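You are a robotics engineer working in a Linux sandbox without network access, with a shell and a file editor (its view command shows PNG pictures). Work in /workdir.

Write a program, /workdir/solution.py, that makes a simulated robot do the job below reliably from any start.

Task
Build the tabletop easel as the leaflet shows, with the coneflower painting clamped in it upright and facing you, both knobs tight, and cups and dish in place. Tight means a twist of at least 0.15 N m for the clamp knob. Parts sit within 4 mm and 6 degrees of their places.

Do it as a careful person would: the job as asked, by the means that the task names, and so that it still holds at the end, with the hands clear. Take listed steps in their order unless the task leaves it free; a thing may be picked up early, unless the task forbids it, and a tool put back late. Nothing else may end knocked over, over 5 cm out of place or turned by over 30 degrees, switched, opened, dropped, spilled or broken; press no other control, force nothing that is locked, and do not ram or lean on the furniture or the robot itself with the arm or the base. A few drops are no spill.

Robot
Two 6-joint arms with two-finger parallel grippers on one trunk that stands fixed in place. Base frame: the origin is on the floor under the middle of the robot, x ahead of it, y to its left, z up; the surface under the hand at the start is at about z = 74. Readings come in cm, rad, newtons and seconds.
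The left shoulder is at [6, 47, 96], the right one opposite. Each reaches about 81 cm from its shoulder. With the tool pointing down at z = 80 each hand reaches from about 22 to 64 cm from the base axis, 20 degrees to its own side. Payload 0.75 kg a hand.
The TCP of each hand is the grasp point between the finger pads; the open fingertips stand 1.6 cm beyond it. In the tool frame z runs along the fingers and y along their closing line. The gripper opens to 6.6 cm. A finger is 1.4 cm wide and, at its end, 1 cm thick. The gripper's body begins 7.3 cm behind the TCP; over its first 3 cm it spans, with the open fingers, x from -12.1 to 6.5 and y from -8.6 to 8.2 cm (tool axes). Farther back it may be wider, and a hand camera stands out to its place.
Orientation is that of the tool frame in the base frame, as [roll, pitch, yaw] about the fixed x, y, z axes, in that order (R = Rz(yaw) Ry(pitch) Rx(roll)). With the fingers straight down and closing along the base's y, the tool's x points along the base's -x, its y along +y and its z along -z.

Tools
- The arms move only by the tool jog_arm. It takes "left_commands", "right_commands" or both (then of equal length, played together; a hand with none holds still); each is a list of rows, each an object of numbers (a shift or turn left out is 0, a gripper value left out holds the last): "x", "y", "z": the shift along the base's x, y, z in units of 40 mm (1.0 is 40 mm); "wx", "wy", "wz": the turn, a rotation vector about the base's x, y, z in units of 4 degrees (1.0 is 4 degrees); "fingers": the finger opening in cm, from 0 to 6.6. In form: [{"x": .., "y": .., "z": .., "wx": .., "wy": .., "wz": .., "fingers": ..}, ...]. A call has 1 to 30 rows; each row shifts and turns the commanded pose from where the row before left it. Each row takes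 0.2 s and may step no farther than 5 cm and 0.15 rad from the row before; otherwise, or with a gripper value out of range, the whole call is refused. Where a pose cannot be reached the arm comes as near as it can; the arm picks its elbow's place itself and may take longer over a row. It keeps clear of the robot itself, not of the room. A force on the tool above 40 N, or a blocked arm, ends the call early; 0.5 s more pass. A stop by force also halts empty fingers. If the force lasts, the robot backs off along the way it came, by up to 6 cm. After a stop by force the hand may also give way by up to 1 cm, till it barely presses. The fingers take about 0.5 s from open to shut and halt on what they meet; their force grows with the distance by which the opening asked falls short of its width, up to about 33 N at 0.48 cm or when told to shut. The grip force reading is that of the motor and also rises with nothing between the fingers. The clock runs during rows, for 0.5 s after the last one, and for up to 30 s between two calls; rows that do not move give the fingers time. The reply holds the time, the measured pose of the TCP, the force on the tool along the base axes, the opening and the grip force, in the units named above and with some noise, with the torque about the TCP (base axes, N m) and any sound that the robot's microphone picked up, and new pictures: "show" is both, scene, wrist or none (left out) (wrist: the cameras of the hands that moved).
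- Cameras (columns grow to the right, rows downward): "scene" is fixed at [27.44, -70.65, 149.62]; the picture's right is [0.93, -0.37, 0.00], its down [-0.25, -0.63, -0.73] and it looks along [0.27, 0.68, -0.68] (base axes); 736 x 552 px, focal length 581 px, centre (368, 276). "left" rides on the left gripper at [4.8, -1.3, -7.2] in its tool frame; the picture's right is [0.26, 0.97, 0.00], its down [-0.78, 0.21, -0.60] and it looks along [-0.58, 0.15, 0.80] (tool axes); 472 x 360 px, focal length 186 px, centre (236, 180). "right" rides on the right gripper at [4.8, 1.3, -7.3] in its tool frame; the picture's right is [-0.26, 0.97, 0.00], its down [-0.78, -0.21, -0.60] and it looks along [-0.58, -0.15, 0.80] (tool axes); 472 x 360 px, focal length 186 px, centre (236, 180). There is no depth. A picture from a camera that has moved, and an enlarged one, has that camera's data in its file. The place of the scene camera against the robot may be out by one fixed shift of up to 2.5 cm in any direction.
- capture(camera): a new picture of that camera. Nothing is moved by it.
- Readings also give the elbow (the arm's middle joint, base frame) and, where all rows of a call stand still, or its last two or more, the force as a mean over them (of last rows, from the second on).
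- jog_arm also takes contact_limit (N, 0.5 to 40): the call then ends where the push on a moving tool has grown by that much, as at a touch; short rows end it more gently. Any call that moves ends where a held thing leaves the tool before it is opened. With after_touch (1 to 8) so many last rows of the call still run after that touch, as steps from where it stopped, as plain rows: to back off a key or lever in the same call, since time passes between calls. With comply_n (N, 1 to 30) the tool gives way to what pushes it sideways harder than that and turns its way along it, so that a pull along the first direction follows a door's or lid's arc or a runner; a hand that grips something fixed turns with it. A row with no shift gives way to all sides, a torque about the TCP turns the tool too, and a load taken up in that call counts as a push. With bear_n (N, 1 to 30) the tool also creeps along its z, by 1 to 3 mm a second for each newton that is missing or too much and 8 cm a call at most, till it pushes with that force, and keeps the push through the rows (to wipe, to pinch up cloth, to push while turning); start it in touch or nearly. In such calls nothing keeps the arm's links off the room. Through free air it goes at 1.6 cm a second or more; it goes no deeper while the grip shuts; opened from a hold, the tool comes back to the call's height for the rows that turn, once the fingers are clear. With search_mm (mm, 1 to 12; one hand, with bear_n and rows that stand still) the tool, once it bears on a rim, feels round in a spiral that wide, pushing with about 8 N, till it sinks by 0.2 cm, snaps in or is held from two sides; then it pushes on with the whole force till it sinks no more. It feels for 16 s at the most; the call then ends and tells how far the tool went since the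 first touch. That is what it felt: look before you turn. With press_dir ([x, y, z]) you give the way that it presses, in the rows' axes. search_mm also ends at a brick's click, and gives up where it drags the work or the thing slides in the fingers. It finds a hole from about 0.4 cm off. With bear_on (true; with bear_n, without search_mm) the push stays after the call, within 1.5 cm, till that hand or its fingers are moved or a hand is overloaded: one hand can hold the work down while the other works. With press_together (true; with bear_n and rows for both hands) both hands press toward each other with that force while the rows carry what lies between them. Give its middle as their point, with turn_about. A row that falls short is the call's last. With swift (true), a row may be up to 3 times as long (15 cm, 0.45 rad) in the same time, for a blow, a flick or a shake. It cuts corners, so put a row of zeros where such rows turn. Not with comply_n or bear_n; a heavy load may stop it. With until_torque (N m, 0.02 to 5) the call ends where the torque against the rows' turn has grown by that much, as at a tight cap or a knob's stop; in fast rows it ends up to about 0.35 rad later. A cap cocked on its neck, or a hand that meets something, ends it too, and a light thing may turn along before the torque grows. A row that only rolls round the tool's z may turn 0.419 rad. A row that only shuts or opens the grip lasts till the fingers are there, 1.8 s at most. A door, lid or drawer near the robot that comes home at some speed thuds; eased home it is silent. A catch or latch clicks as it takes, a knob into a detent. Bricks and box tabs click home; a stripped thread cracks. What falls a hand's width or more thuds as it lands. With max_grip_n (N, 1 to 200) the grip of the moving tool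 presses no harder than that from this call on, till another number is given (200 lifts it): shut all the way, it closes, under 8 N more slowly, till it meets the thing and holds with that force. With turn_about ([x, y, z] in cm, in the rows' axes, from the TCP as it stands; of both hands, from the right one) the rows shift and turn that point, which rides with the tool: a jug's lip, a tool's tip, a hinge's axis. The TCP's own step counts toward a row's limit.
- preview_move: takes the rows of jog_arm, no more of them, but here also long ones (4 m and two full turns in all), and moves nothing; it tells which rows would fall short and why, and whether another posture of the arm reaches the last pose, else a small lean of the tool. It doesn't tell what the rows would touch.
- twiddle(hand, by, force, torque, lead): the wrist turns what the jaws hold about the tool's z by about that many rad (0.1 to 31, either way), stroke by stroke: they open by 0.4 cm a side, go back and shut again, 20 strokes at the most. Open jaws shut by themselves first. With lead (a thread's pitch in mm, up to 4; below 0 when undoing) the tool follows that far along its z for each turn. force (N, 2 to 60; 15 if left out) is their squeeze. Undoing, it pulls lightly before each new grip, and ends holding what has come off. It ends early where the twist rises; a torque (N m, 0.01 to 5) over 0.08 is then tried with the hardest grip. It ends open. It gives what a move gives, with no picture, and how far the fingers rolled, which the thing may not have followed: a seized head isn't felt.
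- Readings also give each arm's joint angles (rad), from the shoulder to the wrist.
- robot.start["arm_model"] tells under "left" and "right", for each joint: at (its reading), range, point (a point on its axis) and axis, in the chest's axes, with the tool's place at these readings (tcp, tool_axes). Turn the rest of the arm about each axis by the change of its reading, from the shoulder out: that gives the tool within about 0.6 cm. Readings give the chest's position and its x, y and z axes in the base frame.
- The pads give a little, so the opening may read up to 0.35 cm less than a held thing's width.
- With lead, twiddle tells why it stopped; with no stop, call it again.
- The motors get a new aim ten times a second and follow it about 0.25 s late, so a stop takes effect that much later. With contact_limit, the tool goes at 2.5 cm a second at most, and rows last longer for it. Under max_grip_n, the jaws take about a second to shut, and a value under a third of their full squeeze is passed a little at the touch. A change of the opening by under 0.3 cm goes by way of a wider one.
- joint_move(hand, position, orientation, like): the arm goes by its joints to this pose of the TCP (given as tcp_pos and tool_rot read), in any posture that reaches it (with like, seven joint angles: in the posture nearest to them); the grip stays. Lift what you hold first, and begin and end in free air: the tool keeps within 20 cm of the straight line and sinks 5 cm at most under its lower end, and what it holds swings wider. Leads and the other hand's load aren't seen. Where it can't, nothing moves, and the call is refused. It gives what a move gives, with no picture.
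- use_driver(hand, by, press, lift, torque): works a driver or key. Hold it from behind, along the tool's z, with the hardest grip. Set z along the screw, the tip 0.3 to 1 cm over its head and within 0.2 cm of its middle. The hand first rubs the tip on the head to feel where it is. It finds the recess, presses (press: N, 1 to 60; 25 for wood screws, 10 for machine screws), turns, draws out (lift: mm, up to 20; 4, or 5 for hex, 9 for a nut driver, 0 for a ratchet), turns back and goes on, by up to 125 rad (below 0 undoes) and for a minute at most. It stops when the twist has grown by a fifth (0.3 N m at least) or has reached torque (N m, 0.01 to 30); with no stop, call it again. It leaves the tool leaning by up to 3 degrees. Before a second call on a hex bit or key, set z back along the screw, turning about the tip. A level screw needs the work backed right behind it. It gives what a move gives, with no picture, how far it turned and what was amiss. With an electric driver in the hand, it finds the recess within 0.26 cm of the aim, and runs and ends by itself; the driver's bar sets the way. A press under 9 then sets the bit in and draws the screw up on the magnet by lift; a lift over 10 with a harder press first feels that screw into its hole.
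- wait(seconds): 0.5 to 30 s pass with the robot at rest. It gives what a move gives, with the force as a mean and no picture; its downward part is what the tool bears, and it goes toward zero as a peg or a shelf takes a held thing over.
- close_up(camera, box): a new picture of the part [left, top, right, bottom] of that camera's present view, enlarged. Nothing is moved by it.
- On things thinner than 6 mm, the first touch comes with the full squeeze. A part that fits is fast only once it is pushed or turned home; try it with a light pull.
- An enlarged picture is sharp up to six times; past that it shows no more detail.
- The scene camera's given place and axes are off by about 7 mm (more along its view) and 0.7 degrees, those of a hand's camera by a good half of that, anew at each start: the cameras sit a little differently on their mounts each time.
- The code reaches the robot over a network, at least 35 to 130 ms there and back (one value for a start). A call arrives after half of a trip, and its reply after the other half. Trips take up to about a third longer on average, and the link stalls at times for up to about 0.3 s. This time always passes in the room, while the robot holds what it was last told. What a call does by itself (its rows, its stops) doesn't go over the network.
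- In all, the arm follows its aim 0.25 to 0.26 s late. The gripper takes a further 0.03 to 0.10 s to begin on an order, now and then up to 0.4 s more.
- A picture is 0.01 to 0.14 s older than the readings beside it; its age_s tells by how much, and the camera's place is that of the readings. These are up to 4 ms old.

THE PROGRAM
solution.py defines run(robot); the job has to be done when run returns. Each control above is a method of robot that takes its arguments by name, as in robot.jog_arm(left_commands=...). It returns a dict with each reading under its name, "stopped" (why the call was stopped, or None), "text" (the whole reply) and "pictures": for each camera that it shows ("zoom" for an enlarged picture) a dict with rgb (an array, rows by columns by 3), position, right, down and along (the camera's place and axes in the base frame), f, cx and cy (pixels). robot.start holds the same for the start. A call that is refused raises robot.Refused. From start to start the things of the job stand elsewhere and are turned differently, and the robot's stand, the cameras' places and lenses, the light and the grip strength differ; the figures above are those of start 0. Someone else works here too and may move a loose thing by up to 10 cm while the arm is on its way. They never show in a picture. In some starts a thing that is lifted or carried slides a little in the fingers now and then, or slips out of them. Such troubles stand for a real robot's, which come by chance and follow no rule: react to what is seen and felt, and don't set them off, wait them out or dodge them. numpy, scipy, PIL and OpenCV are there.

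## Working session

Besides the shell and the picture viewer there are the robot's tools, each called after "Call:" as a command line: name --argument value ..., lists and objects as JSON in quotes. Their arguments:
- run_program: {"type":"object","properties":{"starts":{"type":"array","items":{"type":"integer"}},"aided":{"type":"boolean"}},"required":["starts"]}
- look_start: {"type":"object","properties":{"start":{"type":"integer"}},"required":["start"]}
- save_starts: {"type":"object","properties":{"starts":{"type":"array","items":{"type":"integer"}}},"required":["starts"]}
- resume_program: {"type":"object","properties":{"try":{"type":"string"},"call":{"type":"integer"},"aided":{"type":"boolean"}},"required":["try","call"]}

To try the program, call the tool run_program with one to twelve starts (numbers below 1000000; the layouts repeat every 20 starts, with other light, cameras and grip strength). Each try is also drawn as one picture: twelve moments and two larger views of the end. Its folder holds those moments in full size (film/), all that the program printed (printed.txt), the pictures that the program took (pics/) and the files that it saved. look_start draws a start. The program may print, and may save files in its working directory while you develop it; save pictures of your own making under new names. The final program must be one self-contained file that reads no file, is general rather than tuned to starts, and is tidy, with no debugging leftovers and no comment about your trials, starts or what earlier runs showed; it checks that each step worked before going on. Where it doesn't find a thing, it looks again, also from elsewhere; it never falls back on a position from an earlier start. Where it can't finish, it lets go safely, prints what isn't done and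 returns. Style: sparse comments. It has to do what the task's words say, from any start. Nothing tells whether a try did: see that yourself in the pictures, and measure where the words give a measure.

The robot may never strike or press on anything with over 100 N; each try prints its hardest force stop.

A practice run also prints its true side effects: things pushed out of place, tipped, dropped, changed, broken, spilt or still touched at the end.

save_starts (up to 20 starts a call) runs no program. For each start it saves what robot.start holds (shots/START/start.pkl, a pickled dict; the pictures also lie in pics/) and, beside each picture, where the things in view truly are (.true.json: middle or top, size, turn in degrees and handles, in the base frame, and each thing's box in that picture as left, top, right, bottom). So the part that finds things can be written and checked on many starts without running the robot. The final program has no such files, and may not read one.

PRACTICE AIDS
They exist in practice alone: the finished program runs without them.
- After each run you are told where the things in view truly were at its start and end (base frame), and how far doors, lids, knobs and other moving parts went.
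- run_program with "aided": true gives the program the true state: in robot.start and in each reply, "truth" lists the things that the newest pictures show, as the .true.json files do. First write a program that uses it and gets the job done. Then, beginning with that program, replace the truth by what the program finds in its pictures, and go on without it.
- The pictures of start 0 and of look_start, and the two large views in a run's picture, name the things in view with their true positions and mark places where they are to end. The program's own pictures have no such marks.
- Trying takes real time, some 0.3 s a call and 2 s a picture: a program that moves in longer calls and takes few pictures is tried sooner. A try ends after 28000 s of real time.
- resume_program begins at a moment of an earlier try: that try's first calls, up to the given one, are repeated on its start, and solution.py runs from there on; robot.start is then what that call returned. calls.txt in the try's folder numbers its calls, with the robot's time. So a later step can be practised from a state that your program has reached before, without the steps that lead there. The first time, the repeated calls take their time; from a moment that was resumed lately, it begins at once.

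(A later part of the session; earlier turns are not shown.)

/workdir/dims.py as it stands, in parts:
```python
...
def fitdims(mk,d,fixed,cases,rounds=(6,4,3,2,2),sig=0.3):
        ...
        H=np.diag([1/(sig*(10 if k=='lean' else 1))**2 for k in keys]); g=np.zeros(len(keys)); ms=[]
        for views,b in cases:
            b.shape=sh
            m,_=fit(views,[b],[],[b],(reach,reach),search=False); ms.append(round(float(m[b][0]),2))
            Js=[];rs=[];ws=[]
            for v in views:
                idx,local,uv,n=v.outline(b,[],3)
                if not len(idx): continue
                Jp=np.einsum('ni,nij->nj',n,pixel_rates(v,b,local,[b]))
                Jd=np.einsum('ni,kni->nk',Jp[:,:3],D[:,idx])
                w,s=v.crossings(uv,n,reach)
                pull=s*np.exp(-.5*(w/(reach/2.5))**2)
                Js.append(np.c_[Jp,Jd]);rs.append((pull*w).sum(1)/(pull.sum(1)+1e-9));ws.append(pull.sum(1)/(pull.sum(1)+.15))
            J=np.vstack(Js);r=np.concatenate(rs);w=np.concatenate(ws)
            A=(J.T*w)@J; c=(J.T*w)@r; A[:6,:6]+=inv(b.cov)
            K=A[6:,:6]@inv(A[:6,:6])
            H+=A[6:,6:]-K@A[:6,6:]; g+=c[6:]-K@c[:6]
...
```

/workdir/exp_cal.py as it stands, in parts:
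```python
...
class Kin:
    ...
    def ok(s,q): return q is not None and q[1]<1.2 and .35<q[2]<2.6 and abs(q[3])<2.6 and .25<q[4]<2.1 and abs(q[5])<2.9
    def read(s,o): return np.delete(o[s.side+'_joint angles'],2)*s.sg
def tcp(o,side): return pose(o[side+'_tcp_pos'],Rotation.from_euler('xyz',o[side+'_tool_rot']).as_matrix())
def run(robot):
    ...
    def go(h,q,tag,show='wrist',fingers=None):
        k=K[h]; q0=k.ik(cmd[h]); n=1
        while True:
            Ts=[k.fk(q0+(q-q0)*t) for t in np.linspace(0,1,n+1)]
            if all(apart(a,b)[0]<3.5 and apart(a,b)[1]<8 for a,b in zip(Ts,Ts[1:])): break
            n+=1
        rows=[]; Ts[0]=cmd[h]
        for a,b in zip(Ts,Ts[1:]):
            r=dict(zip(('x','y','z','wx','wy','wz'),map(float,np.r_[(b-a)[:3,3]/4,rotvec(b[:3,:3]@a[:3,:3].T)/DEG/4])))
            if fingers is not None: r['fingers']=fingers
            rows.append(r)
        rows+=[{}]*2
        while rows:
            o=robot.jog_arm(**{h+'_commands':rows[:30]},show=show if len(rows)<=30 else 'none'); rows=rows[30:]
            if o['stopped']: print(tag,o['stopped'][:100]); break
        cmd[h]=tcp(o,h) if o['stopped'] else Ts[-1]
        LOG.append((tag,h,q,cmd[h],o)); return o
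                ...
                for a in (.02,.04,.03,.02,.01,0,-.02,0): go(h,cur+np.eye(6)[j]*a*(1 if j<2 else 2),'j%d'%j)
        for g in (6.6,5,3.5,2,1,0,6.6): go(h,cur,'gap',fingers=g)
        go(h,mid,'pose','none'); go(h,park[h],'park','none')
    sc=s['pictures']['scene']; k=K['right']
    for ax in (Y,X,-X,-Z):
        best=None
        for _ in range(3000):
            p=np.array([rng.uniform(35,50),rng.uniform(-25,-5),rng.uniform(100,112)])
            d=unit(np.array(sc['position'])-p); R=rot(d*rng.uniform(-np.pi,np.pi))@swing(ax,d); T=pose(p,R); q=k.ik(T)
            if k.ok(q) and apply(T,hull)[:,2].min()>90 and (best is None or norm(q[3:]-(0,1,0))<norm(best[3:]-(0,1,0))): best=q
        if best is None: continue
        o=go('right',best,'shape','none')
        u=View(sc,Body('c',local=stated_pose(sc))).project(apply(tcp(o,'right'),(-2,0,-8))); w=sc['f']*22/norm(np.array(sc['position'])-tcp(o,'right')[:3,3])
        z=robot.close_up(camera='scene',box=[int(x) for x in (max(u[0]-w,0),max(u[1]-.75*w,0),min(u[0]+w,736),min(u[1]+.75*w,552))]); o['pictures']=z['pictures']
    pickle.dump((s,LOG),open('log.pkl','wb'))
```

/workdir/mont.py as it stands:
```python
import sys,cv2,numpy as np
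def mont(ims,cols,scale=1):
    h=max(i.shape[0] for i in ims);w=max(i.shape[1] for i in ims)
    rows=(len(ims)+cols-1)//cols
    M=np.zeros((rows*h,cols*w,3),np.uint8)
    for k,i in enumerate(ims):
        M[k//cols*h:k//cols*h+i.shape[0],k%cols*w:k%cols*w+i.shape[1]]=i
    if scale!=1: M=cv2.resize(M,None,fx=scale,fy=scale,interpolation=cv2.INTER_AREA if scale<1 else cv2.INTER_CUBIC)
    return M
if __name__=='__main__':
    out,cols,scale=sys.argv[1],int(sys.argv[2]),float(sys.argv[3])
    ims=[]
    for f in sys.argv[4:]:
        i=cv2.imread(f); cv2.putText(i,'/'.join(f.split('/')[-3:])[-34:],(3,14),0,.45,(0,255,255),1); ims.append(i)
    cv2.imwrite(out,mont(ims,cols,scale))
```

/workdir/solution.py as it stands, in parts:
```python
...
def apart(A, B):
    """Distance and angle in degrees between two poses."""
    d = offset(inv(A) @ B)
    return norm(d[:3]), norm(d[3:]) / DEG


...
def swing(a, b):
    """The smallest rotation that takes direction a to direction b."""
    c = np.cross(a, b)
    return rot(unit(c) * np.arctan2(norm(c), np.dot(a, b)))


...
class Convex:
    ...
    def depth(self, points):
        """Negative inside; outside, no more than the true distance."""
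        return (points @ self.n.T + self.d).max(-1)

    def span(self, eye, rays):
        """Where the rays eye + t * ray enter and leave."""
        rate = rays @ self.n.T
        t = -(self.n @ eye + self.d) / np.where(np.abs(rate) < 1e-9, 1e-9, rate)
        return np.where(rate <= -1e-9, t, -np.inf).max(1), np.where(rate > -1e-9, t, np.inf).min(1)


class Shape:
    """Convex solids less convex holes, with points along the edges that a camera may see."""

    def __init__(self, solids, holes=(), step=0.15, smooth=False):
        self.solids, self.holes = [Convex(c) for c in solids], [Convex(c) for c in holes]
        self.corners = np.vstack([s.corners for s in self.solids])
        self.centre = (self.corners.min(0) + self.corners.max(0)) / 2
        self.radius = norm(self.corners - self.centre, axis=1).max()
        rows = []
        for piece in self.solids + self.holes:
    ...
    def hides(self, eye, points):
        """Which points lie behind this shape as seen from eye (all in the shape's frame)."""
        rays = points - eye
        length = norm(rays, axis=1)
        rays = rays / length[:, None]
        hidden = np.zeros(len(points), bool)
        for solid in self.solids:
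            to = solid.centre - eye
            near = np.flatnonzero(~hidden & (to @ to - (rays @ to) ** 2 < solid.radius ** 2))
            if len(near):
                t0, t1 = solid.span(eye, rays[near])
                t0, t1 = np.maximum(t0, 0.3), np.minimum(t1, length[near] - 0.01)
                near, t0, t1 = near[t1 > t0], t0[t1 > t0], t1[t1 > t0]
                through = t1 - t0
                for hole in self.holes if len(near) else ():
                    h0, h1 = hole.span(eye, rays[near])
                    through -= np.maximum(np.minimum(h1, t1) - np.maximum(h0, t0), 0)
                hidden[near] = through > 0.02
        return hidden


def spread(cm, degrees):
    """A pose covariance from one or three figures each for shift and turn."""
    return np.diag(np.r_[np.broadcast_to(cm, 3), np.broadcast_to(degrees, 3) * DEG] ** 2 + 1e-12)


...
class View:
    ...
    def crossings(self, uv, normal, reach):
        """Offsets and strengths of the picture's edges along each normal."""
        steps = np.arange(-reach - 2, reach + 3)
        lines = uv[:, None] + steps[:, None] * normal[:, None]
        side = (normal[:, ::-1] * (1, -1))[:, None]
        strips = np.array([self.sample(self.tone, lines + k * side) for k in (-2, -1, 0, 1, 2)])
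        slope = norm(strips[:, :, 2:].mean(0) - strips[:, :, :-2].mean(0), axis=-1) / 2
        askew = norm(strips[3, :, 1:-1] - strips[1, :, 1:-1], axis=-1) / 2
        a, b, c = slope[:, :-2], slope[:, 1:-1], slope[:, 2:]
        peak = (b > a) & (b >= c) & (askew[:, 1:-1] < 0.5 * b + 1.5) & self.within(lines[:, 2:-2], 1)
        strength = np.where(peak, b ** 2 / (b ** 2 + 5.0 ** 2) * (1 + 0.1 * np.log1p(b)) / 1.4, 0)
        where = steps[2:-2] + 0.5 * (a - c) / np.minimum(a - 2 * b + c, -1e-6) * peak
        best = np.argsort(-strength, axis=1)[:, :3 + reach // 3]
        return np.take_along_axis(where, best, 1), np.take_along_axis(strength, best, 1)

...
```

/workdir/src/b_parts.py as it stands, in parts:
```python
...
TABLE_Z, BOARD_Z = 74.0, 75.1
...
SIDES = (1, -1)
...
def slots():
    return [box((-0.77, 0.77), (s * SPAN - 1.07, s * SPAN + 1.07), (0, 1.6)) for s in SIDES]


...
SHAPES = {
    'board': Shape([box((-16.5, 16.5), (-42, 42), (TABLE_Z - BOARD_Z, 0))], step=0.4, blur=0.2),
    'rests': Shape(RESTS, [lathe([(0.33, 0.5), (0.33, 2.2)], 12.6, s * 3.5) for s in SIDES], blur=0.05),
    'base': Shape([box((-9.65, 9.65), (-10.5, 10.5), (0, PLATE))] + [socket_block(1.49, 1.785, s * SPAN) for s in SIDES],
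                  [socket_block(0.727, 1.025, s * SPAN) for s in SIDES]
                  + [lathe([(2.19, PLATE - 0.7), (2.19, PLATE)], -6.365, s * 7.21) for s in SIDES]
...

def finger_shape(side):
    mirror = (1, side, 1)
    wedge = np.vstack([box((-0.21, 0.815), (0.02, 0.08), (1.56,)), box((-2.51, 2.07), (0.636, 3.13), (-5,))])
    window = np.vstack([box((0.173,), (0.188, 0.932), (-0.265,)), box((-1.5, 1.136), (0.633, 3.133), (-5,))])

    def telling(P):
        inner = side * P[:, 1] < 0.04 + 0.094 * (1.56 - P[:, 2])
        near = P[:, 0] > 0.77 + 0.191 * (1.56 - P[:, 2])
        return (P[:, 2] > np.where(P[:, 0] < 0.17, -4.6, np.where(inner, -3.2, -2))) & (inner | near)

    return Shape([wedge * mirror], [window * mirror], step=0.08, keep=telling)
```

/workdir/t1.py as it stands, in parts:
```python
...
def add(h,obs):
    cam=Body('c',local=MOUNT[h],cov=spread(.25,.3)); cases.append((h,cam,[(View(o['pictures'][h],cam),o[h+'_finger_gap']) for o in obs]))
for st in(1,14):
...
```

View /workdir/v/a.png

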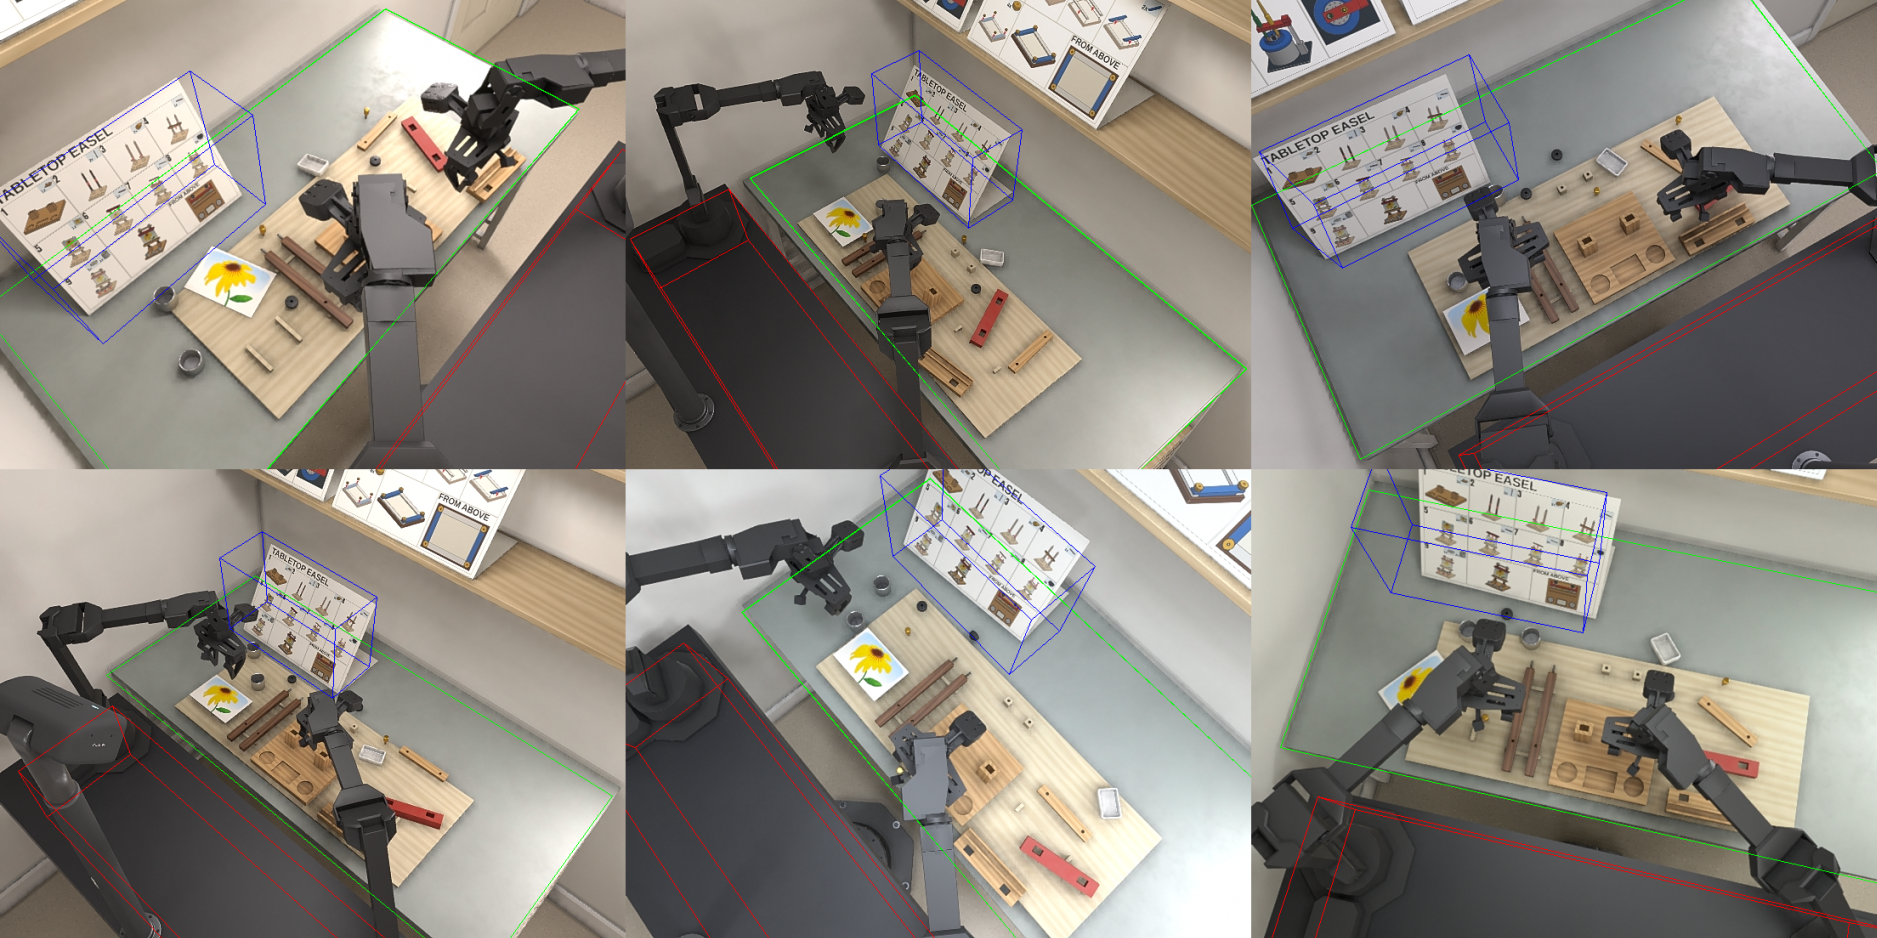

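```bash
cd /workdir; mkdir -p old; cp src/*.py old/; cat > src/a_geom.py <<'E'
"""Builds the tabletop easel. Lengths are in cm, poses are 4 x 4 matrices in a world tied to the board."""
import itertools

import cv2
import numpy as np
from numpy.linalg import inv, norm
from scipy.sparse.csgraph import dijkstra
from scipy.spatial import ConvexHull
from scipy.spatial.transform import Rotation

X, Y, Z = np.eye(3)
EYE = np.eye(4)
DEG = np.pi / 180
RANDOM = np.random.default_rng(0)
cv2.setNumThreads(1)


class Mishap(Exception):
    """A step did not work out and has to be tried again."""


# ---------------------------------------------------------------- geometry

def unit(v):
    return np.asarray(v, float) / (norm(v, axis=-1, keepdims=True) + 1e-12)


def skew(v):
    return np.cross(np.eye(3), np.asarray(v, float)[..., None, :])


def rot(vec):
    angle = norm(vec, axis=-1)[..., None, None]
    k = skew(vec) / (angle + 1e-12)
    return np.eye(3) + np.sin(angle) * k + (1 - np.cos(angle)) * k @ k


def rotvec(R):
    return Rotation.from_matrix(R[:3, :3]).as_rotvec()


def pose(p=(0, 0, 0), R=np.eye(3)):
    T = np.zeros(np.broadcast_shapes(np.shape(p)[:-1], R.shape[:-2]) + (4, 4))
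    T[..., :3, :3], T[..., :3, 3], T[..., 3, 3] = R, p, 1
    return T


def shift(x=0.0, y=0.0, z=0.0):
    return pose(np.stack(np.broadcast_arrays(x, y, z), -1))


def turn(axis, degrees, about=np.zeros(3)):
    R = rot(unit(axis) * np.asarray(degrees)[..., None] * DEG)
    return pose(about - R @ np.asarray(about, float), R)


def facing(z, y):
    """The rotation with this z axis and its y axis as near as can be to y."""
    z = unit(z)
    x = unit(np.cross(y, z))
    return np.stack(np.broadcast_arrays(x, np.cross(z, x), z), -1)


def nudge(six):
    return pose(six[..., :3], rot(six[..., 3:]))


def offset(T):
    return np.r_[T[:3, 3], rotvec(T)]


def apply(T, points):
    points = np.asarray(points, float)
    return points @ T[..., :3, :3].swapaxes(-1, -2) + (T[..., None, :3, 3] if points.ndim > 1 else T[..., :3, 3])


def adjoint(T):
    A = np.zeros((6, 6))
    A[:3, :3] = A[3:, 3:] = T[:3, :3]
    A[:3, 3:] = skew(T[:3, 3]) @ T[:3, :3]
    return A


def apart(A, B):
    """Distance and angle in degrees between two poses."""
    cosine = (np.sum(A[..., :3, :3] * B[..., :3, :3], (-1, -2)) - 1) / 2
    return norm(A[..., :3, 3] - B[..., :3, 3], axis=-1), np.arccos(np.clip(cosine, -1, 1)) / DEG


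def between(a, b):
    return np.arccos(np.clip(np.sum(unit(a) * unit(b), -1), -1, 1)) / DEG


def blend(A, B, t):
    return A @ nudge(offset(inv(A) @ B) * np.asarray(t)[..., None])


def swing(a, b):
    """The smallest rotation that takes direction a to direction b."""
    return rot(unit(np.cross(a, b) + 1e-9 * np.cross(a, (0.6, 0.8, 0.1))) * between(a, b)[..., None] * DEG)


def heading(T):
    return np.arctan2(T[1, 0] - T[0, 1], T[0, 0] + T[1, 1]) / DEG


def box(xs, ys, zs):
    return np.array(list(itertools.product(xs, ys, zs)), float)


def prism(outline, zs):
    return np.array([(x, y, z) for x, y in outline for z in zs], float)


def lathe(profile, x=0.0, y=0.0, sides=24):
    angles = np.arange(sides) * 2 * np.pi / sides
    grow = 2 / (1 + np.cos(np.pi / sides))
    return np.array([(x + grow * r * np.cos(a), y + grow * r * np.sin(a), z) for r, z in profile for a in angles])


def octagon(hx, hy, cut):
    return [(sx * x, sy * y) for sx in (-1, 1) for sy in (-1, 1) for x, y in ((hx, hy - cut), (hx - cut, hy))]


class Convex:
    def __init__(self, corners):
        hull = ConvexHull(corners)
        self.corners = corners[hull.vertices]
        planes = hull.equations[np.unique(hull.equations.round(5) + 0.0, axis=0, return_index=True)[1]]
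        self.n, self.d = planes[:, :3], planes[:, 3]
        self.centre, self.half = (corners.min(0) + corners.max(0)) / 2, np.ptp(corners, axis=0) / 2
        self.radius = norm(corners - self.centre, axis=1).max()
        self.round = self.half[0] if len(planes) > 12 and np.isclose(*self.half[:2]) else 0.0
        edges = {}
        for i, (face, others) in enumerate(zip(hull.simplices, hull.neighbors)):
            for k, j in enumerate(others):
                n1, n2 = hull.equations[i, :3], hull.equations[j, :3]
                if n1 @ n2 < 0.9999:
                    edges[tuple(sorted(np.delete(face, k)))] = n1, n2
        self.edges = [(corners[a], corners[b], *edges[a, b]) for a, b in sorted(edges)]

    def depth(self, points):
        """Negative inside; outside, no more than the true distance."""
        return (points @ self.n.T + self.d).max(-1)

    def distance(self, points):
        """From the box or the cylinder that holds this solid."""
        out = np.abs(points - self.centre) - self.half + (self.round, self.round, 0)
        flat = np.hypot(*np.maximum(out[:, :2], 0).T) + np.minimum(out[:, :2].max(1), 0) - self.round
        return np.hypot(np.maximum(flat, 0), np.maximum(out[:, 2], 0)) + np.minimum(np.maximum(flat, out[:, 2]), 0)

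    def span(self, eye, rays):
        """Where the rays eye + t * ray enter and leave."""
        rate = rays @ self.n.T
        t = -(self.n @ eye + self.d) / np.where(np.abs(rate) < 1e-9, 1e-9, rate)
        return np.where(rate <= -1e-9, t, -np.inf).max(1), np.where(rate > -1e-9, t, np.inf).min(1)

    def balls(self):
        """Rows of centre and radius that fill the solid, and its corners."""
        r = self.half.min()
        grid = box(*(np.linspace(r - h, h - r, int(np.ceil(2 * (h - r) / max(1.5 * r, 1.3))) + 1) for h in self.half))
        corners = box(*[(-1, 1)] * 3) * (self.half - np.array((0.3, 0.3, 0)) * self.round)
        return np.vstack([np.c_[grid + self.centre, np.full(len(grid), r)], np.c_[corners + self.centre, np.zeros(8)]])


class Shape:
    """Convex solids less convex holes, with points along the edges that a camera may see."""

    def __init__(self, solids, holes=(), step=0.15, blur=0.02, keep=None):
        self.blur = blur
        self.solids, self.holes = [Convex(c) for c in solids], [Convex(c) for c in holes]
        self.corners = np.vstack([s.corners for s in self.solids])
        self.centre = (self.corners.min(0) + self.corners.max(0)) / 2
        self.radius = norm(self.corners - self.centre, axis=1).max()
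        if step:
            self.trace_edges(step, keep)

    def trace_edges(self, step, keep):
        rows = []
        for piece in self.solids + self.holes:
            for a, b, n1, n2 in piece.edges:
                soft = n1 @ n2 > 0.6
                if not (soft and piece in self.holes):
                    count = int(norm(b - a) / step + 0.437) or 1
                    points = a + np.outer((np.arange(count) + 0.5) / count, b - a)
                    rows.append(np.c_[points, np.tile(np.r_[unit(b - a), n1, n2, soft], (count, 1))])
        rows = np.vstack(rows)
        P, along, n1 = rows[:, :3], rows[:, 3:6], rows[:, 6:9]
        ring = np.arange(12) * np.pi / 6 + 0.13
        filled = np.mean([self.inside(P + 0.02 * (np.cos(a) * n1 + np.sin(a) * np.cross(along, n1))) for a in ring], 0)
        rows = rows[np.where(rows[:, 12] > 0, filled < 0.55, np.abs(filled - 0.5) > 0.1) & (filled > 0) & (filled < 1)]
        rows = rows[keep(rows[:, :3])] if keep else rows
        self.P, self.along, self.n1, self.n2 = np.split(rows[:, :12], 4, axis=1)
        self.soft = rows[:, 12] > 0

    def balls(self):
        return np.vstack([s.balls() for s in self.solids])

    def inside(self, points):
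        hit = np.any([s.depth(points) < 0 for s in self.solids], 0)
        for hole in self.holes:
            hit &= hole.depth(points) > 0
        return hit

    def hides(self, eye, points):
        """Which points lie behind this shape as seen from eye (all in the shape's frame)."""
        rays = points - eye
        length = norm(rays, axis=1)
        rays = rays / length[:, None]
        hidden = np.zeros(len(points), bool)
        for solid in self.solids:
            to = solid.centre - eye
            near = np.flatnonzero(~hidden & (to @ to - (rays @ to) ** 2 < solid.radius ** 2))
            if len(near):
                t0, t1 = solid.span(eye, rays[near])
                t0, t1 = np.maximum(t0, 0.3), np.minimum(t1, length[near] - 0.01)
                near, t0, t1 = near[t1 > t0], t0[t1 > t0], t1[t1 > t0]
                through = t1 - t0
                for hole in self.holes if len(near) else ():
                    h0, h1 = hole.span(eye, rays[near])
                    through -= np.maximum(np.minimum(h1, t1) - np.maximum(h0, t0), 0)
                hidden[near] = through > 0.02
        return hidden


class Body:
    """A frame that may carry a shape and ride on a parent."""

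    def __init__(self, name, shape=None, local=EYE, parent=None):
        self.name, self.shape, self.local, self.parent = name, shape, local, parent

    @property
    def T(self):
        return self.local if self.parent is None else self.parent.T @ self.local

    @property
    def centre(self):
        return apply(self.T, self.shape.centre)

    def chain(self):
        return [self] + (self.parent.chain() if self.parent else [])

    def attach(self, parent):
        self.local, self.parent = (self.T if parent is None else inv(parent.T) @ self.T), parent

    def basis(self):
        """The twists, in its own axes, of its uncertain coordinates."""
        return np.eye(6)

    def move(self, step):
        self.local = self.local @ nudge(step)


def clearance(centres, radii, bodies, cap=3.0):
    """For each set of balls, how near it comes to the bodies."""
    flat, radii = centres.reshape(-1, 3), np.broadcast_to(radii, centres.shape[:-1]).ravel()
    gaps = np.full(len(flat), cap)
    if len(flat):
        low, high = (flat - radii[:, None] - cap).T.copy(), (flat + radii[:, None] + cap).T.copy()
        lowest, highest = low.min(1), high.max(1)
        for body in bodies:
            T = body.T
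            corners = apply(T, body.shape.corners)
            a, b = corners.min(0), corners.max(0)
            if np.all(a < highest) and np.all(b > lowest):
                near = np.flatnonzero((low[2] < b[2]) & (high[1] > a[1]) & (low[1] < b[1]) & (high[0] > a[0])
                                      & (low[0] < b[0]) & (high[2] > a[2]))
                local = (flat[near] - T[:3, 3]) @ T[:3, :3]
                for solid in body.shape.solids if len(near) else ():
                    gaps[near] = np.minimum(gaps[near], solid.distance(local) - radii[near])
    return gaps.reshape(centres.shape[:-1]).min(-1)


def hidden(eye, points, bodies):
    covered, rays = np.zeros(len(points), bool), unit(points - eye)
    for body in bodies:
        T = body.T
        to = apply(T, body.shape.centre) - eye
        near = np.flatnonzero(~covered & (to @ to - np.maximum(rays @ to, 0) ** 2 < body.shape.radius ** 2))
        if len(near):
            covered[near] = body.shape.hides((eye - T[:3, 3]) @ T[:3, :3], (points[near] - T[:3, 3]) @ T[:3, :3])
    return covered


# ---------------------------------------------------------------- what is known how well

def spread(cm, degrees):
    """A pose covariance from one or three figures each for shift and turn."""
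    return np.diag(np.r_[np.broadcast_to(cm, 3), np.broadcast_to(degrees, 3) * DEG] ** 2)


class Belief:
    """The joint covariance of all uncertain bodies: the arms' errors, the cameras' mounts and the parts."""

    def __init__(self):
        self.slots, self.P = {}, np.zeros((0, 0))

    def forget(self, body, cov, frame=None):
        if body not in self.slots:
            self.slots[body] = slice(len(self.P), len(self.P) + len(cov))
            self.P = np.pad(self.P, (0, len(cov)))
        self.P[self.slots[body]] = self.P[:, self.slots[body]] = 0
        self.loosen(body, cov, frame)

    def loosen(self, body, cov, frame=None):
        """Adds cov, given in the body's own axes or in those of a frame."""
        if frame is not None:
            to_body = adjoint(inv(body.T) @ frame)
            cov = to_body @ cov @ to_body.T
        self.P[self.slots[body], self.slots[body]] += cov

    def rates(self, body, other, frame):
        """How the body moves against the other, as a twist in frame, with each coordinate."""
        rates, back = np.zeros((6, len(self.P))), inv(frame)
        mine, theirs = body.chain(), other.chain() if other else []
        for link in set(mine) ^ set(theirs):
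            if link in self.slots:
                rates[:, self.slots[link]] = (1 if link in mine else -1) * adjoint(back @ link.T) @ link.basis()
        return rates

    def doubt(self, body, other, frame):
        rates = self.rates(body, other, frame)
        return np.sqrt(np.diag(rates @ self.P @ rates.T))

    def move(self, step):
        for body, slot in self.slots.items():
            if step[slot].any():
                body.move(step[slot])

    def save(self):
        return self.P.copy(), [(body, dict(vars(body))) for body in self.slots]

    def restore(self, saved):
        self.P = saved[0].copy()
        for body, state in saved[1]:
            vars(body).update(state)
E
cat > src/c_vision.py <<'E'


# ---------------------------------------------------------------- fitting shapes to pictures

SLACK = spread(0.015, 0.1)


def stated_pose(picture):
    u, _, vt = np.linalg.svd(np.array([picture['right'], picture['down'], picture['along']], float).T)
    return pose(picture['position'], u @ vt)


class View:
    """A picture, the body that its camera rides on and the bodies of the robot that may be in the way."""

    def __init__(self, picture, camera, screens=()):
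        self.camera, self.screens, self.f = camera, list(screens), picture['f']
        self.c = np.array([picture['cx'], picture['cy']]) - 0.5
        self.rgb = np.asarray(picture['rgb'], np.float32)
        self.size = np.array(self.rgb.shape[1::-1])
        self.tone = cv2.GaussianBlur(16 * np.sqrt(self.rgb + 4), (0, 0), 0.6)
        self.maps = {}

    def freeze(self):
        """Keeps the picture usable after the arms have moved."""
        self.camera = Body('camera', local=self.camera.T)
        self.screens = [Body(b.name, b.shape, b.T) for b in self.screens]
        return self

    def pixels(self, local):
        return self.f * local[..., :2] / np.maximum(local[..., 2:], 0.1) + self.c

    def project(self, points):
        return self.pixels(apply(inv(self.camera.T), points))

    def within(self, uv, margin=2):
        return np.all((uv > margin) & (uv < self.size - 1 - margin), -1)

    def rays(self, uv):
        flat = (np.asarray(uv, float) - self.c) / self.f
        return np.concatenate([flat, np.ones_like(flat[..., :1])], -1) @ self.camera.T[:3, :3].T

    def on_level(self, uv, z):
        eye, rays = self.camera.T[:3, 3], self.rays(uv)
        return eye + rays * (z - eye[2]) / np.minimum(rays[..., 2:], -1e-3)

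    def sample(self, image, uv):
        flat = np.asarray(uv, np.float32).reshape(-1, 2)
        padded = np.vstack([flat, np.zeros((1024 - len(flat) % 1024, 2), np.float32)]).reshape(-1, 1024, 2)
        values = cv2.remap(image, padded, None, cv2.INTER_LINEAR, borderMode=cv2.BORDER_REPLICATE)
        return values.reshape(-1, *image.shape[2:])[:len(flat)].reshape(*uv.shape[:-1], *image.shape[2:])

    def crossings(self, uv, normal, reach):
        """Offsets and strengths of the picture's edges along each normal."""
        steps = np.arange(-reach - 2, reach + 3)
        lines = uv[:, None] + steps[:, None] * normal[:, None]
        side = (normal[:, ::-1] * (1, -1))[:, None]
        strips = self.sample(self.tone, np.array([lines + k * side for k in (-2, -1, 0, 1, 2)]))
        mean = strips.mean(0)
        slope = norm(mean[:, 2:] - mean[:, :-2], axis=-1) / 2
        askew = norm(strips[3, :, 1:-1] - strips[1, :, 1:-1], axis=-1) / 2
        a, b, c = slope[:, :-2], slope[:, 1:-1], slope[:, 2:]
        peak = (b > a) & (b >= c) & (askew[:, 1:-1] < 0.5 * b + 1.5) & self.within(lines[:, 2:-2], 1)
        strength = np.where(peak, b ** 2 / (b ** 2 + 5.0 ** 2) * (1 + 0.1 * np.log1p(b)) / 1.4, 0)
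        where = steps[2:-2] + 0.5 * (a - c) / np.minimum(a - 2 * b + c, -1e-6) * peak
        best = np.argsort(-strength, axis=1)[:, :3 + reach // 3]
        return np.take_along_axis(where, best, 1), np.take_along_axis(strength, best, 1)

    def edge_maps(self, level):
        """For each of eight directions, the edges with that normal, in a picture shrunk 2 ** level times."""
        if level not in self.maps:
            if level:
                layers = [cv2.resize(m, None, fx=0.5, fy=0.5, interpolation=cv2.INTER_AREA) for m in self.edge_maps(level - 1)[0]]
            else:
                dx, dy = (cv2.Sobel(self.tone, -1, *d) / 8 for d in ((1, 0), (0, 1)))
                xx, xy, yy = (cv2.GaussianBlur(cv2.transform(a * b, np.ones((1, 3))), (0, 0), 0.8)
                              for a, b in ((dx, dx), (dx, dy), (dy, dy)))
                power = np.hypot(xx - yy, 2 * xy) + np.float32(1e-6)
                cos, sin, strength = (xx - yy) / power, 2 * xy / power, power / (power + 16)
                layers = [0.5 + float(np.cos(a) / 2) * cos + float(np.sin(a) / 2) * sin for a in np.arange(8) * np.pi / 4]
                layers = [strength * (m * m * m) ** 2 for m in layers]
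            cross = cv2.getStructuringElement(cv2.MORPH_CROSS, (3, 3))
            layers = np.array([cv2.dilate(m, cross) for m in layers])
            soft = np.array([cv2.GaussianBlur(m, (0, 0), 0.8) for m in layers])
            self.maps[level] = layers, soft - 0.6 * soft.mean(0)
        return self.maps[level]

    def edge_score(self, uv, normal, level):
        maps = self.edge_maps(level)[1]
        bins = np.rint(np.arctan2(normal[..., 1], normal[..., 0]) * 8 / np.pi).astype(int) % 8
        at = ((uv + 0.5) / 2 ** level).astype(int)
        u, v = np.clip(at[..., 0], 0, maps.shape[2] - 1), np.clip(at[..., 1], 0, maps.shape[1] - 1)
        return maps[bins, v, u] * ((u == at[..., 0]) & (v == at[..., 1]))


class Outline:
    """The edge points of a body that a view shows."""

    def __init__(self, view, body, blockers, gap=5, most=260):
        self.view, self.body = view, body
        shape, T = body.shape, inv(view.camera.T) @ body.T
        sight = shape.P - inv(T)[:3, 3]
        local = apply(T, shape.P)
        rim = np.sum(sight * shape.n1, 1) * np.sum(sight * shape.n2, 1) < 0
        self.index = np.flatnonzero((local[:, 2] > 1) & view.within(view.pixels(local)) & (rim | ~shape.soft))
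        if len(self.index):
            self.update()
            gap = max(gap, 0.012 * view.f * shape.radius / np.median(self.depth))
            cells = np.c_[self.uv // gap, np.arctan2(*self.normal.T) % np.pi // 0.8, self.depth // 1.5].astype(int)
            index = self.index[np.unique(cells @ (1, 1000, 10 ** 6, 10 ** 7), return_index=True)[1]]
            others = [b for b in blockers if b is not body]
            index = index[~hidden(view.camera.T[:3, 3], apply(body.T, shape.P[index]), view.screens + [body] + others)]
            self.index = RANDOM.permutation(index)[:most]
        self.update()

    def update(self):
        """Pixels, normals, and how the pixels move with a twist about the body's centre."""
        shape, view = self.body.shape, self.view
        T, P = inv(view.camera.T) @ self.body.T, shape.P[self.index]
        local = apply(T, P)
        self.uv, self.depth = view.pixels(local), local[:, 2]
        by_point = (T[:2, :3] - (local[:, :2] / local[:, 2:])[:, :, None] * T[2, :3]) * (view.f / self.depth)[:, None, None]
        self.normal = unit(np.einsum('nij,nj->ni', by_point, shape.along[self.index])[:, ::-1] * (1, -1))
        self.rates = np.concatenate([by_point, np.cross((P - shape.centre)[:, None], by_point)], 2)

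    def links(self, belief):
        return belief.rates(self.body, self.view.camera, self.body.T @ pose(self.body.shape.centre))


def fit(belief, views, bodies, blockers, least=0.45):
    """Moves all that is uncertain until the bodies' edges lie on those in the pictures, or else leaves it be.
    Returns the share of edge points that match, and their number."""
    def outlines(gap, most):
        found = [Outline(v, b, blockers, gap, most) for v in views for b in bodies]
        return [o for o in found if len(o.index) > 3]

    saved, P = belief.save(), belief.P
    sets = outlines(5, 260)
    if not sets:
        return 0.0, 0
    drift, wander = coarse_step(belief, sets)
    belief.move(drift)
    for reach in (7, 4, 2) if wander > 1.5 else (4, 2):
        sets = (outlines(5, 260) or sets) if wander > 4 and reach != 4 else sets
        for o in sets:
            o.update()
        B = np.array([o.links(belief) for o in sets])
        owner = np.concatenate([np.full(len(o.index), k) for k, o in enumerate(sets)])
        first = np.flatnonzero(np.diff(owner, prepend=-1))
        J = np.vstack([np.einsum('ni,nij->nj', o.normal, o.rates) for o in sets])
        where, strength = map(np.vstack, zip(*(o.view.crossings(o.uv, o.normal, reach) for o in sets)))
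        noise = np.concatenate([1 + (o.body.shape.blur * o.view.f / o.depth) ** 2 for o in sets])
        used = np.flatnonzero(np.abs(B).max((0, 1)) > 0)
        B, twist = B[:, :, used], np.zeros((len(sets), 6))
        for width in np.geomspace(reach / 2, max(reach / 4, 0.6), 6):
            error = where - np.sum(J * twist[owner], 1, keepdims=True)
            pull = strength * np.exp(-0.5 * (error / width) ** 2)
            aim = (pull * where).sum(1) / (pull.sum(1) + 1e-9)
            weighted = J * (pull.sum(1) / (pull.sum(1) + 0.15) / (noise + width ** 2) / 2)[:, None]
            own = np.add.reduceat(weighted[:, :, None] * J[:, None], first)
            ease = inv(np.eye(6) + own @ SLACK)
            own, pulls = ease @ own, ease @ np.add.reduceat(weighted * aim[:, None], first)[..., None]
            info = (B.swapaxes(1, 2) @ own @ B).sum(0)
            gain = P[:, used] @ inv(np.eye(len(used)) + info @ P[np.ix_(used, used)])
            step = gain @ ((B.swapaxes(1, 2) @ pulls).sum(0)[:, 0] + info @ drift[used]) - drift
            twist = B @ step[used]
            twist = twist + (pulls - own @ twist[..., None])[..., 0] @ SLACK
        belief.move(step)
        drift += step
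    share = np.mean((np.minimum(strength * 2, 1) * np.exp(-0.5 * error ** 2 / noise[:, None])).max(1))
    if share < least:
        belief.restore(saved)
    else:
        P = P - gain @ info @ P[used]
        belief.P = (P + P.T) / 2
    return share, len(owner)


def coarse_step(belief, sets):
    """A random search for the likely step that best lays the edges on the pictures' own; also its span in pixels."""
    root = np.linalg.cholesky(belief.P + 1e-10 * np.eye(len(belief.P)))
    thin = max(sum(len(o.index) for o in sets) // 300, 1)
    rates = [o.rates[::thin] @ (o.links(belief) @ root) for o in sets]
    flat = np.concatenate(rates).reshape(-1, len(root))
    _, spans, ways = np.linalg.svd(flat.T @ flat / len(flat), hermitian=True)
    wander, ways = np.sqrt(spans.sum()), ways[spans > 0.4]
    rates, best = [(r @ ways.T).astype(np.float32) for r in rates], np.zeros((1, len(ways)))
    for scale in (1.3, 0.8, 0.45, 0.25, 0.12, 0.06):
        if wander * scale < 2 or not len(ways):
            break
        level = int(np.clip(np.log2(wander * scale / 3), 0, 3))
        tries = np.vstack([best, best[RANDOM.integers(len(best), size=500)] + scale * RANDOM.normal(size=(500, len(ways)))])
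        score = sum(o.view.edge_score(o.uv[::thin] + np.tensordot(tries, r, (1, 2)), o.normal[::thin], level).sum(1)
                    for o, r in zip(sets, rates)) * 2 / len(flat)
        best = tries[np.argsort(0.002 * np.sum(tries ** 2, 1) - score)[:10]]
    return root @ ways.T @ best[0], wander
E
cat > src/e_arm.py <<'E'


# ---------------------------------------------------------------- the arms

AXES = (Z, Y, Y, X, Y, X)
LINKS = (EYE, EYE, shift(5.955, 0, 30) @ turn(Y, -90), shift(30), EYE, EYE)
FLANGE = shift(19.97) @ turn(Y, 90)
PLAY = np.array([1.5, 12.5, 6.5, 2.5, 3.5, 2.0]) * 1e-3
GIVE = np.array([0, 2.6, 2.0, 9.0, 8.0, 0]) * 1e-3
WANDER = np.array([0.9, 0.9, 1.0, 1.5, 1.5, 1.2]) * 1e-3
PACE = np.array([3.0, 3.0, 2.5, 1.0, 1.2, 0.8])
COUNT = 2 * np.pi / 4096
OPEN = 6.6


def spin(axis, angles):
    i, j = (np.argmax(axis) + 1) % 3, (np.argmax(axis) + 2) % 3
    T = np.tile(EYE, np.shape(angles) + (1, 1))
    T[..., i, i] = T[..., j, j] = np.cos(angles)
    T[..., j, i], T[..., i, j] = np.sin(angles), -np.sin(angles)
    return T


def joint_frames(q):
    """The frames of the six joints and of the tool, from the shoulder."""
    frames = [EYE]
    for j in range(6):
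        frames.append(frames[-1] @ LINKS[j] @ spin(AXES[j], q[..., j]))
    return frames[1:] + [frames[-1] @ FLANGE]


def joint_angles(T):
    """Both wrist postures that put the tool at T, from the shoulder; NaN where it is out of reach."""
    wrist, upper = T[..., :3, 3] - 19.97 * T[..., :3, 2], np.hypot(5.955, 30)
    cosine = (np.sum(wrist ** 2, -1) - upper ** 2 - 900) / (60 * upper)
    bend = np.arccos(np.where(np.abs(cosine) < 1, cosine, np.nan))
    yaw, kink = np.arctan2(wrist[..., 1], wrist[..., 0]), np.arctan2(5.955, 30)
    lift = (np.arctan2(norm(wrist[..., :2], axis=-1), wrist[..., 2]) - kink
            - np.arctan2(30 * np.sin(bend), upper + 30 * cosine))
    M = (spin(Z, yaw) @ spin(Y, lift + bend + kink - np.pi / 2)).swapaxes(-1, -2) @ T @ spin(Y, -np.pi / 2)
    pitch = np.arccos(np.clip(M[..., 0, 0], -1, 1))
    return np.stack([np.stack([yaw, lift, bend + kink, np.arctan2(s * M[..., 1, 0], -s * M[..., 2, 0]), s * pitch,
                               np.arctan2(s * M[..., 0, 1], s * M[..., 0, 2])], -1) for s in (1, -1)], -2)


def leeway(q):
    """How far the joints are from their limits."""
    bracket = np.maximum(-np.cos(q[..., 5]) * np.sign(q[..., 4]), 0)
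    return np.nan_to_num(np.min([2.2 - np.abs(q[..., 0]), 1.2 - np.abs(q[..., 1]), q[..., 2] - 0.36, 2.75 - q[..., 2],
                                 3.0 - np.abs(q[..., 3]), 3.0 - np.abs(q[..., 5]), q[..., 4] + 1.8,
                                 2.1 - 0.45 * bracket - np.abs(q[..., 4])], 0), nan=-1)


def sag(q):
    """By how much each joint comes to rest short of its aim under the arm's weight."""
    frames = joint_frames(q)
    weights = ((1, apply(frames[1], (2, 0, 20)), 0.078), (2, apply(frames[2], (13, 0, 0)), 0.074),
               (5, apply(frames[6], (-1, 0, -11)), 0.088))
    moments = [sum(w * np.cross(p - frames[j][..., :3, 3], Z) for link, p, w in weights if link >= j) for j in range(6)]
    return GIVE * np.stack([np.sum(moments[j] * (frames[j][..., :3, :3] @ AXES[j]), -1) for j in range(6)], -1)


class Hand(Body):
    """The tool's frame: the joints' readings with a fixed and a wandering error for each."""

    def __init__(self, name, shape, shoulder):
        super().__init__(name, shape, parent=shoulder)
        self.q, self.trim = np.zeros(6), np.zeros(12)

    @property
    def error(self):
        return self.trim[:6] + self.trim[6:]

    def basis(self):
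        return self.twists

    def move(self, step):
        self.trim = self.trim + step
        self.frames = joint_frames(self.q + self.error)
        self.local, back = self.frames[6], inv(self.frames[6])
        self.twists = np.tile(np.array([adjoint(back @ f)[:, 3:] @ axis for f, axis in zip(self.frames, AXES)]).T, 2)


class Arm:
    def __init__(self, robot, belief, side, trunk):
        self.robot, self.belief, self.side, self.name = robot, belief, side, 'left' if side > 0 else 'right'
        self.signs = np.array([-side, 1, 1, -side, 1, -side])
        self.shoulder = Body('shoulder', local=shift(6, 47 * side, 96), parent=trunk)
        self.hand = Hand(self.name + ' hand', gripper_shape(side), self.shoulder)
        self.camera = Body(self.name + ' camera', local=MOUNTS[side], parent=self.hand)
        self.tips = [Body('finger', TIPS[s], parent=self.hand) for s in SIDES]
        self.fingers = [Body('finger', FINGERS[s], parent=self.hand) for s in SIDES]
        self.links = [Body('link', shape, parent=self.shoulder) for shape in (UPPER_ARM, FOREARM)]
        self.body_balls = np.vstack([self.hand.shape.balls() + (0, 0, 0, 0.5), WRIST_BALLS])
        belief.forget(self.shoulder, spread(0.3, 0.3))
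        belief.forget(self.hand, np.diag(np.r_[np.array([0.7, 0.7, 0.7, 2.5, 2.5, 2.5]) * DEG, WANDER] ** 2))
        belief.forget(self.camera, spread(0.3, 0.45))
        self.held, self.lead = None, np.zeros(6)
        self.read(robot.start)

    @property
    def q(self):
        return self.hand.q

    @property
    def T(self):
        return self.hand.T

    @property
    def bodies(self):
        return [self.hand] + self.fingers + self.links

    def read(self, reply):
        q = np.delete(reply[self.name + '_joint angles'], 2) * self.signs
        self.gap, self.force = reply[self.name + '_finger_gap'], np.array(reply[self.name + '_force'])
        kept = np.r_[np.ones(6), np.where(np.abs(q - self.q) > COUNT / 3, 0.8, 1) * np.exp(-norm(q - self.q) / 0.3)]
        slot, P = self.belief.slots[self.hand], self.belief.P
        P[slot] *= kept[:, None]
        P[:, slot] *= kept
        P[slot, slot] += np.diag((1 - kept ** 2) * np.r_[WANDER, WANDER] ** 2)
        self.hand.q = q
        self.hand.move((kept - 1) * self.hand.trim)
        for s, tip, finger in zip(SIDES, self.tips, self.fingers):
            tip.local = finger.local = shift(y=s * self.gap / 2)
        self.links[0].local, self.links[1].local = self.hand.frames[1:3]

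    def fk(self, q):
        return self.shoulder.T @ joint_frames(q + self.hand.error)[6]

    def ik(self, T):
        return joint_angles(inv(self.shoulder.T) @ T) - self.hand.error

    def hand_balls(self, gap):
        """Balls round the hand, in the tool's frame."""
        gap = np.asarray(gap, float)[..., None, None]
        fingers = [FINGER_BALLS * (1, s, 1, 1) + gap * (0, s / 2, 0, 0) for s in SIDES]
        return np.concatenate(fingers + [self.body_balls + 0 * gap], -2)

    def room(self, q, gap, bodies, load=None):
        """How near the arm comes to the bodies at each q; load is a held part's balls in the tool's frame."""
        frames = [self.shoulder.T @ f for f in joint_frames(q + self.hand.error)]
        groups = [(frames[6], self.hand_balls(gap)), (frames[2], FOREARM_BALLS)] + ([] if load is None else [(frames[6], load)])
        centres = np.concatenate([apply(T, balls[..., :3]) for T, balls in groups], -2)
        radii = np.concatenate([np.broadcast_to(balls[..., 3], T.shape[:-2] + balls.shape[-2:-1]) for T, balls in groups], -1)
        return clearance(centres, radii, bodies)

    def load(self):
        if self.held:
            balls = self.held.shape.balls()
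            return np.c_[apply(self.held.local, balls[:, :3]), balls[:, 3]]

    def reach(self, tracks, gap, bodies, least=0.0):
        """For tracks of hand poses (N, W, 4, 4): the cost of each, infinite where it won't do, and its joint angles."""
        q = self.ik(tracks)
        spare = np.minimum(leeway(q), np.abs(q[..., 4]) - 0.12).min(1)
        jump = np.abs(np.diff(q, axis=1, prepend=q[:, :1])).max((1, 3))
        cost = np.where((spare > 0.03) & (jump < 1.0), 0.12 / np.maximum(spare, 0.03) + jump
                        + 0.1 * np.abs(q[:, 0, :, 3]) ** 2 + 0.03 * np.abs(q[:, 0, :, 5]) ** 2, np.inf)
        q, cost = q[np.arange(len(q)), :, cost.argmin(1)], cost.min(1)
        gap, room = np.broadcast_to(gap, cost.shape), np.full(len(cost), 3.0)
        for w in range(q.shape[1]):
            ok = np.isfinite(cost) & (room > least)
            room[ok] = np.minimum(room[ok], self.room(q[ok, w], gap[ok], bodies))
        return np.where(room > least, cost + 0.25 / (np.maximum(room - least, 0) + 0.15), np.inf), q

    def route(self, goal, bodies):
        """A path to the joint angles goal that keeps clear of the bodies, by a lazily checked road map."""
        load, ends = self.load(), np.array([self.q, goal])
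        near = np.minimum(self.room(ends, self.gap, bodies, load) - 0.1, 1.5)
        up = self.held.local[:3, 2] if self.held and self.held.name in ('cup', 'dish') else None
        level = 0 if up is None else min((self.fk(ends)[:, 2, :3] @ up).min() - 0.05, 0.8)

        def free(q):
            away = norm((q[:, None] - ends) * PACE, axis=-1)
            ok = (leeway(q) > min(0, leeway(ends).min() - 0.01)) & (True if up is None else self.fk(q)[:, 2, :3] @ up > level)
            ok[ok] = self.room(q[ok], self.gap, bodies, load) > np.minimum((near + 1.5 * away).min(1), 1.5)[ok]
            return ok

        def passable(a, b):
            q = np.linspace(a, b, int(norm((b - a) * PACE) / 0.08) + 2)
            return free(q[::5]).all() and free(q).all()

        if passable(*ends):
            return [goal]
        for noise in (0.25, 0.5, 0.9):
            T = self.fk(ends)[:, None]
            lifted = self.ik(np.concatenate([shift(z=np.array([4, 9, 16])) @ T, T @ shift(z=np.array([-4, -9, -14]))], 1))
            mixed = ends[0] + np.clip(RANDOM.uniform(-0.2, 1.2, (500, 1)), 0, 1) * (ends[1] - ends[0])
            mixed += RANDOM.normal(size=(500, 6)) * noise * (0.6, 0.7, 0.7, 1, 1, 1) - (0, 0.8 * noise, 0, 0, 0, 0)
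            nodes = np.vstack([lifted.reshape(-1, 6), mixed[:160 if up is None else 500]])
            nodes = np.vstack([ends, nodes[free(nodes)][:140]])
            lengths = norm((nodes[:, None] - nodes) * PACE, axis=-1)
            lengths, checked = lengths + 0.25 * lengths ** 1.5 + 0.6, set()
            lengths[0, 1] = lengths[1, 0] = 0
            for _ in range(150):
                before, path = dijkstra(lengths, indices=0, return_predecessors=True)[1], [1]
                while path[0] > 0:
                    path.insert(0, before[path[0]])
                if path[0] < 0:
                    break
                for a, b in zip(path, path[1:]):
                    if (a, b) not in checked and not passable(nodes[a], nodes[b]):
                        lengths[a, b] = lengths[b, a] = 0
                        break
                    checked.add((a, b))
                else:
                    return list(nodes[path[1:]])
        raise Mishap('no clear way for the %s arm' % self.name)

    def line(self, poses, start=None):
        """Joint angles along straight lines of the hand through these poses."""
        path = [self.q if start is None else start]
        for T in np.reshape(poses, (-1, 4, 4)):
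            here = self.fk(path[-1])
            count = int(max(apart(here, T)[0], apart(here, T)[1] / 4)) + 1
            for q in self.ik(blend(here, T, np.arange(1, count + 1) / count)):
                q = q[np.argmin(np.nan_to_num(norm(q - path[-1], axis=1), nan=9))]
                if leeway(q) < -0.05 or np.abs(q - path[-1]).max() > 0.6:
                    raise Mishap('the %s arm cannot follow a line' % self.name)
                path.append(q)
        return path[1:]

    def rows(self, path, step):
        """Rows that lead each joint along the path by its friction; also the joint angles that each row aims at."""
        knots = np.array([self.q] + list(path))
        fine = np.vstack([np.linspace(a, b, int(np.abs(b - a).max() / 0.02) + 1, endpoint=False) for a, b in zip(knots, knots[1:])] + [knots[-1]])
        T = joint_frames(fine)[6]
        cm, degrees = apart(T[1:], T[:-1])
        run = np.r_[0, np.cumsum(np.max([cm, degrees / 2.2, np.abs(np.diff(fine, axis=0)).max(1) * 20], 0) + 1e-6)]
        ramp = np.minimum(np.arange(1, 400) * 0.3, 1) * step
        count = next(n for n in range(1, 400) if np.minimum(ramp[:n], ramp[n - 1::-1]).sum() >= run[-1])
        marks = np.r_[0, 0, np.cumsum(np.minimum(ramp[:count], ramp[count - 1::-1]))]
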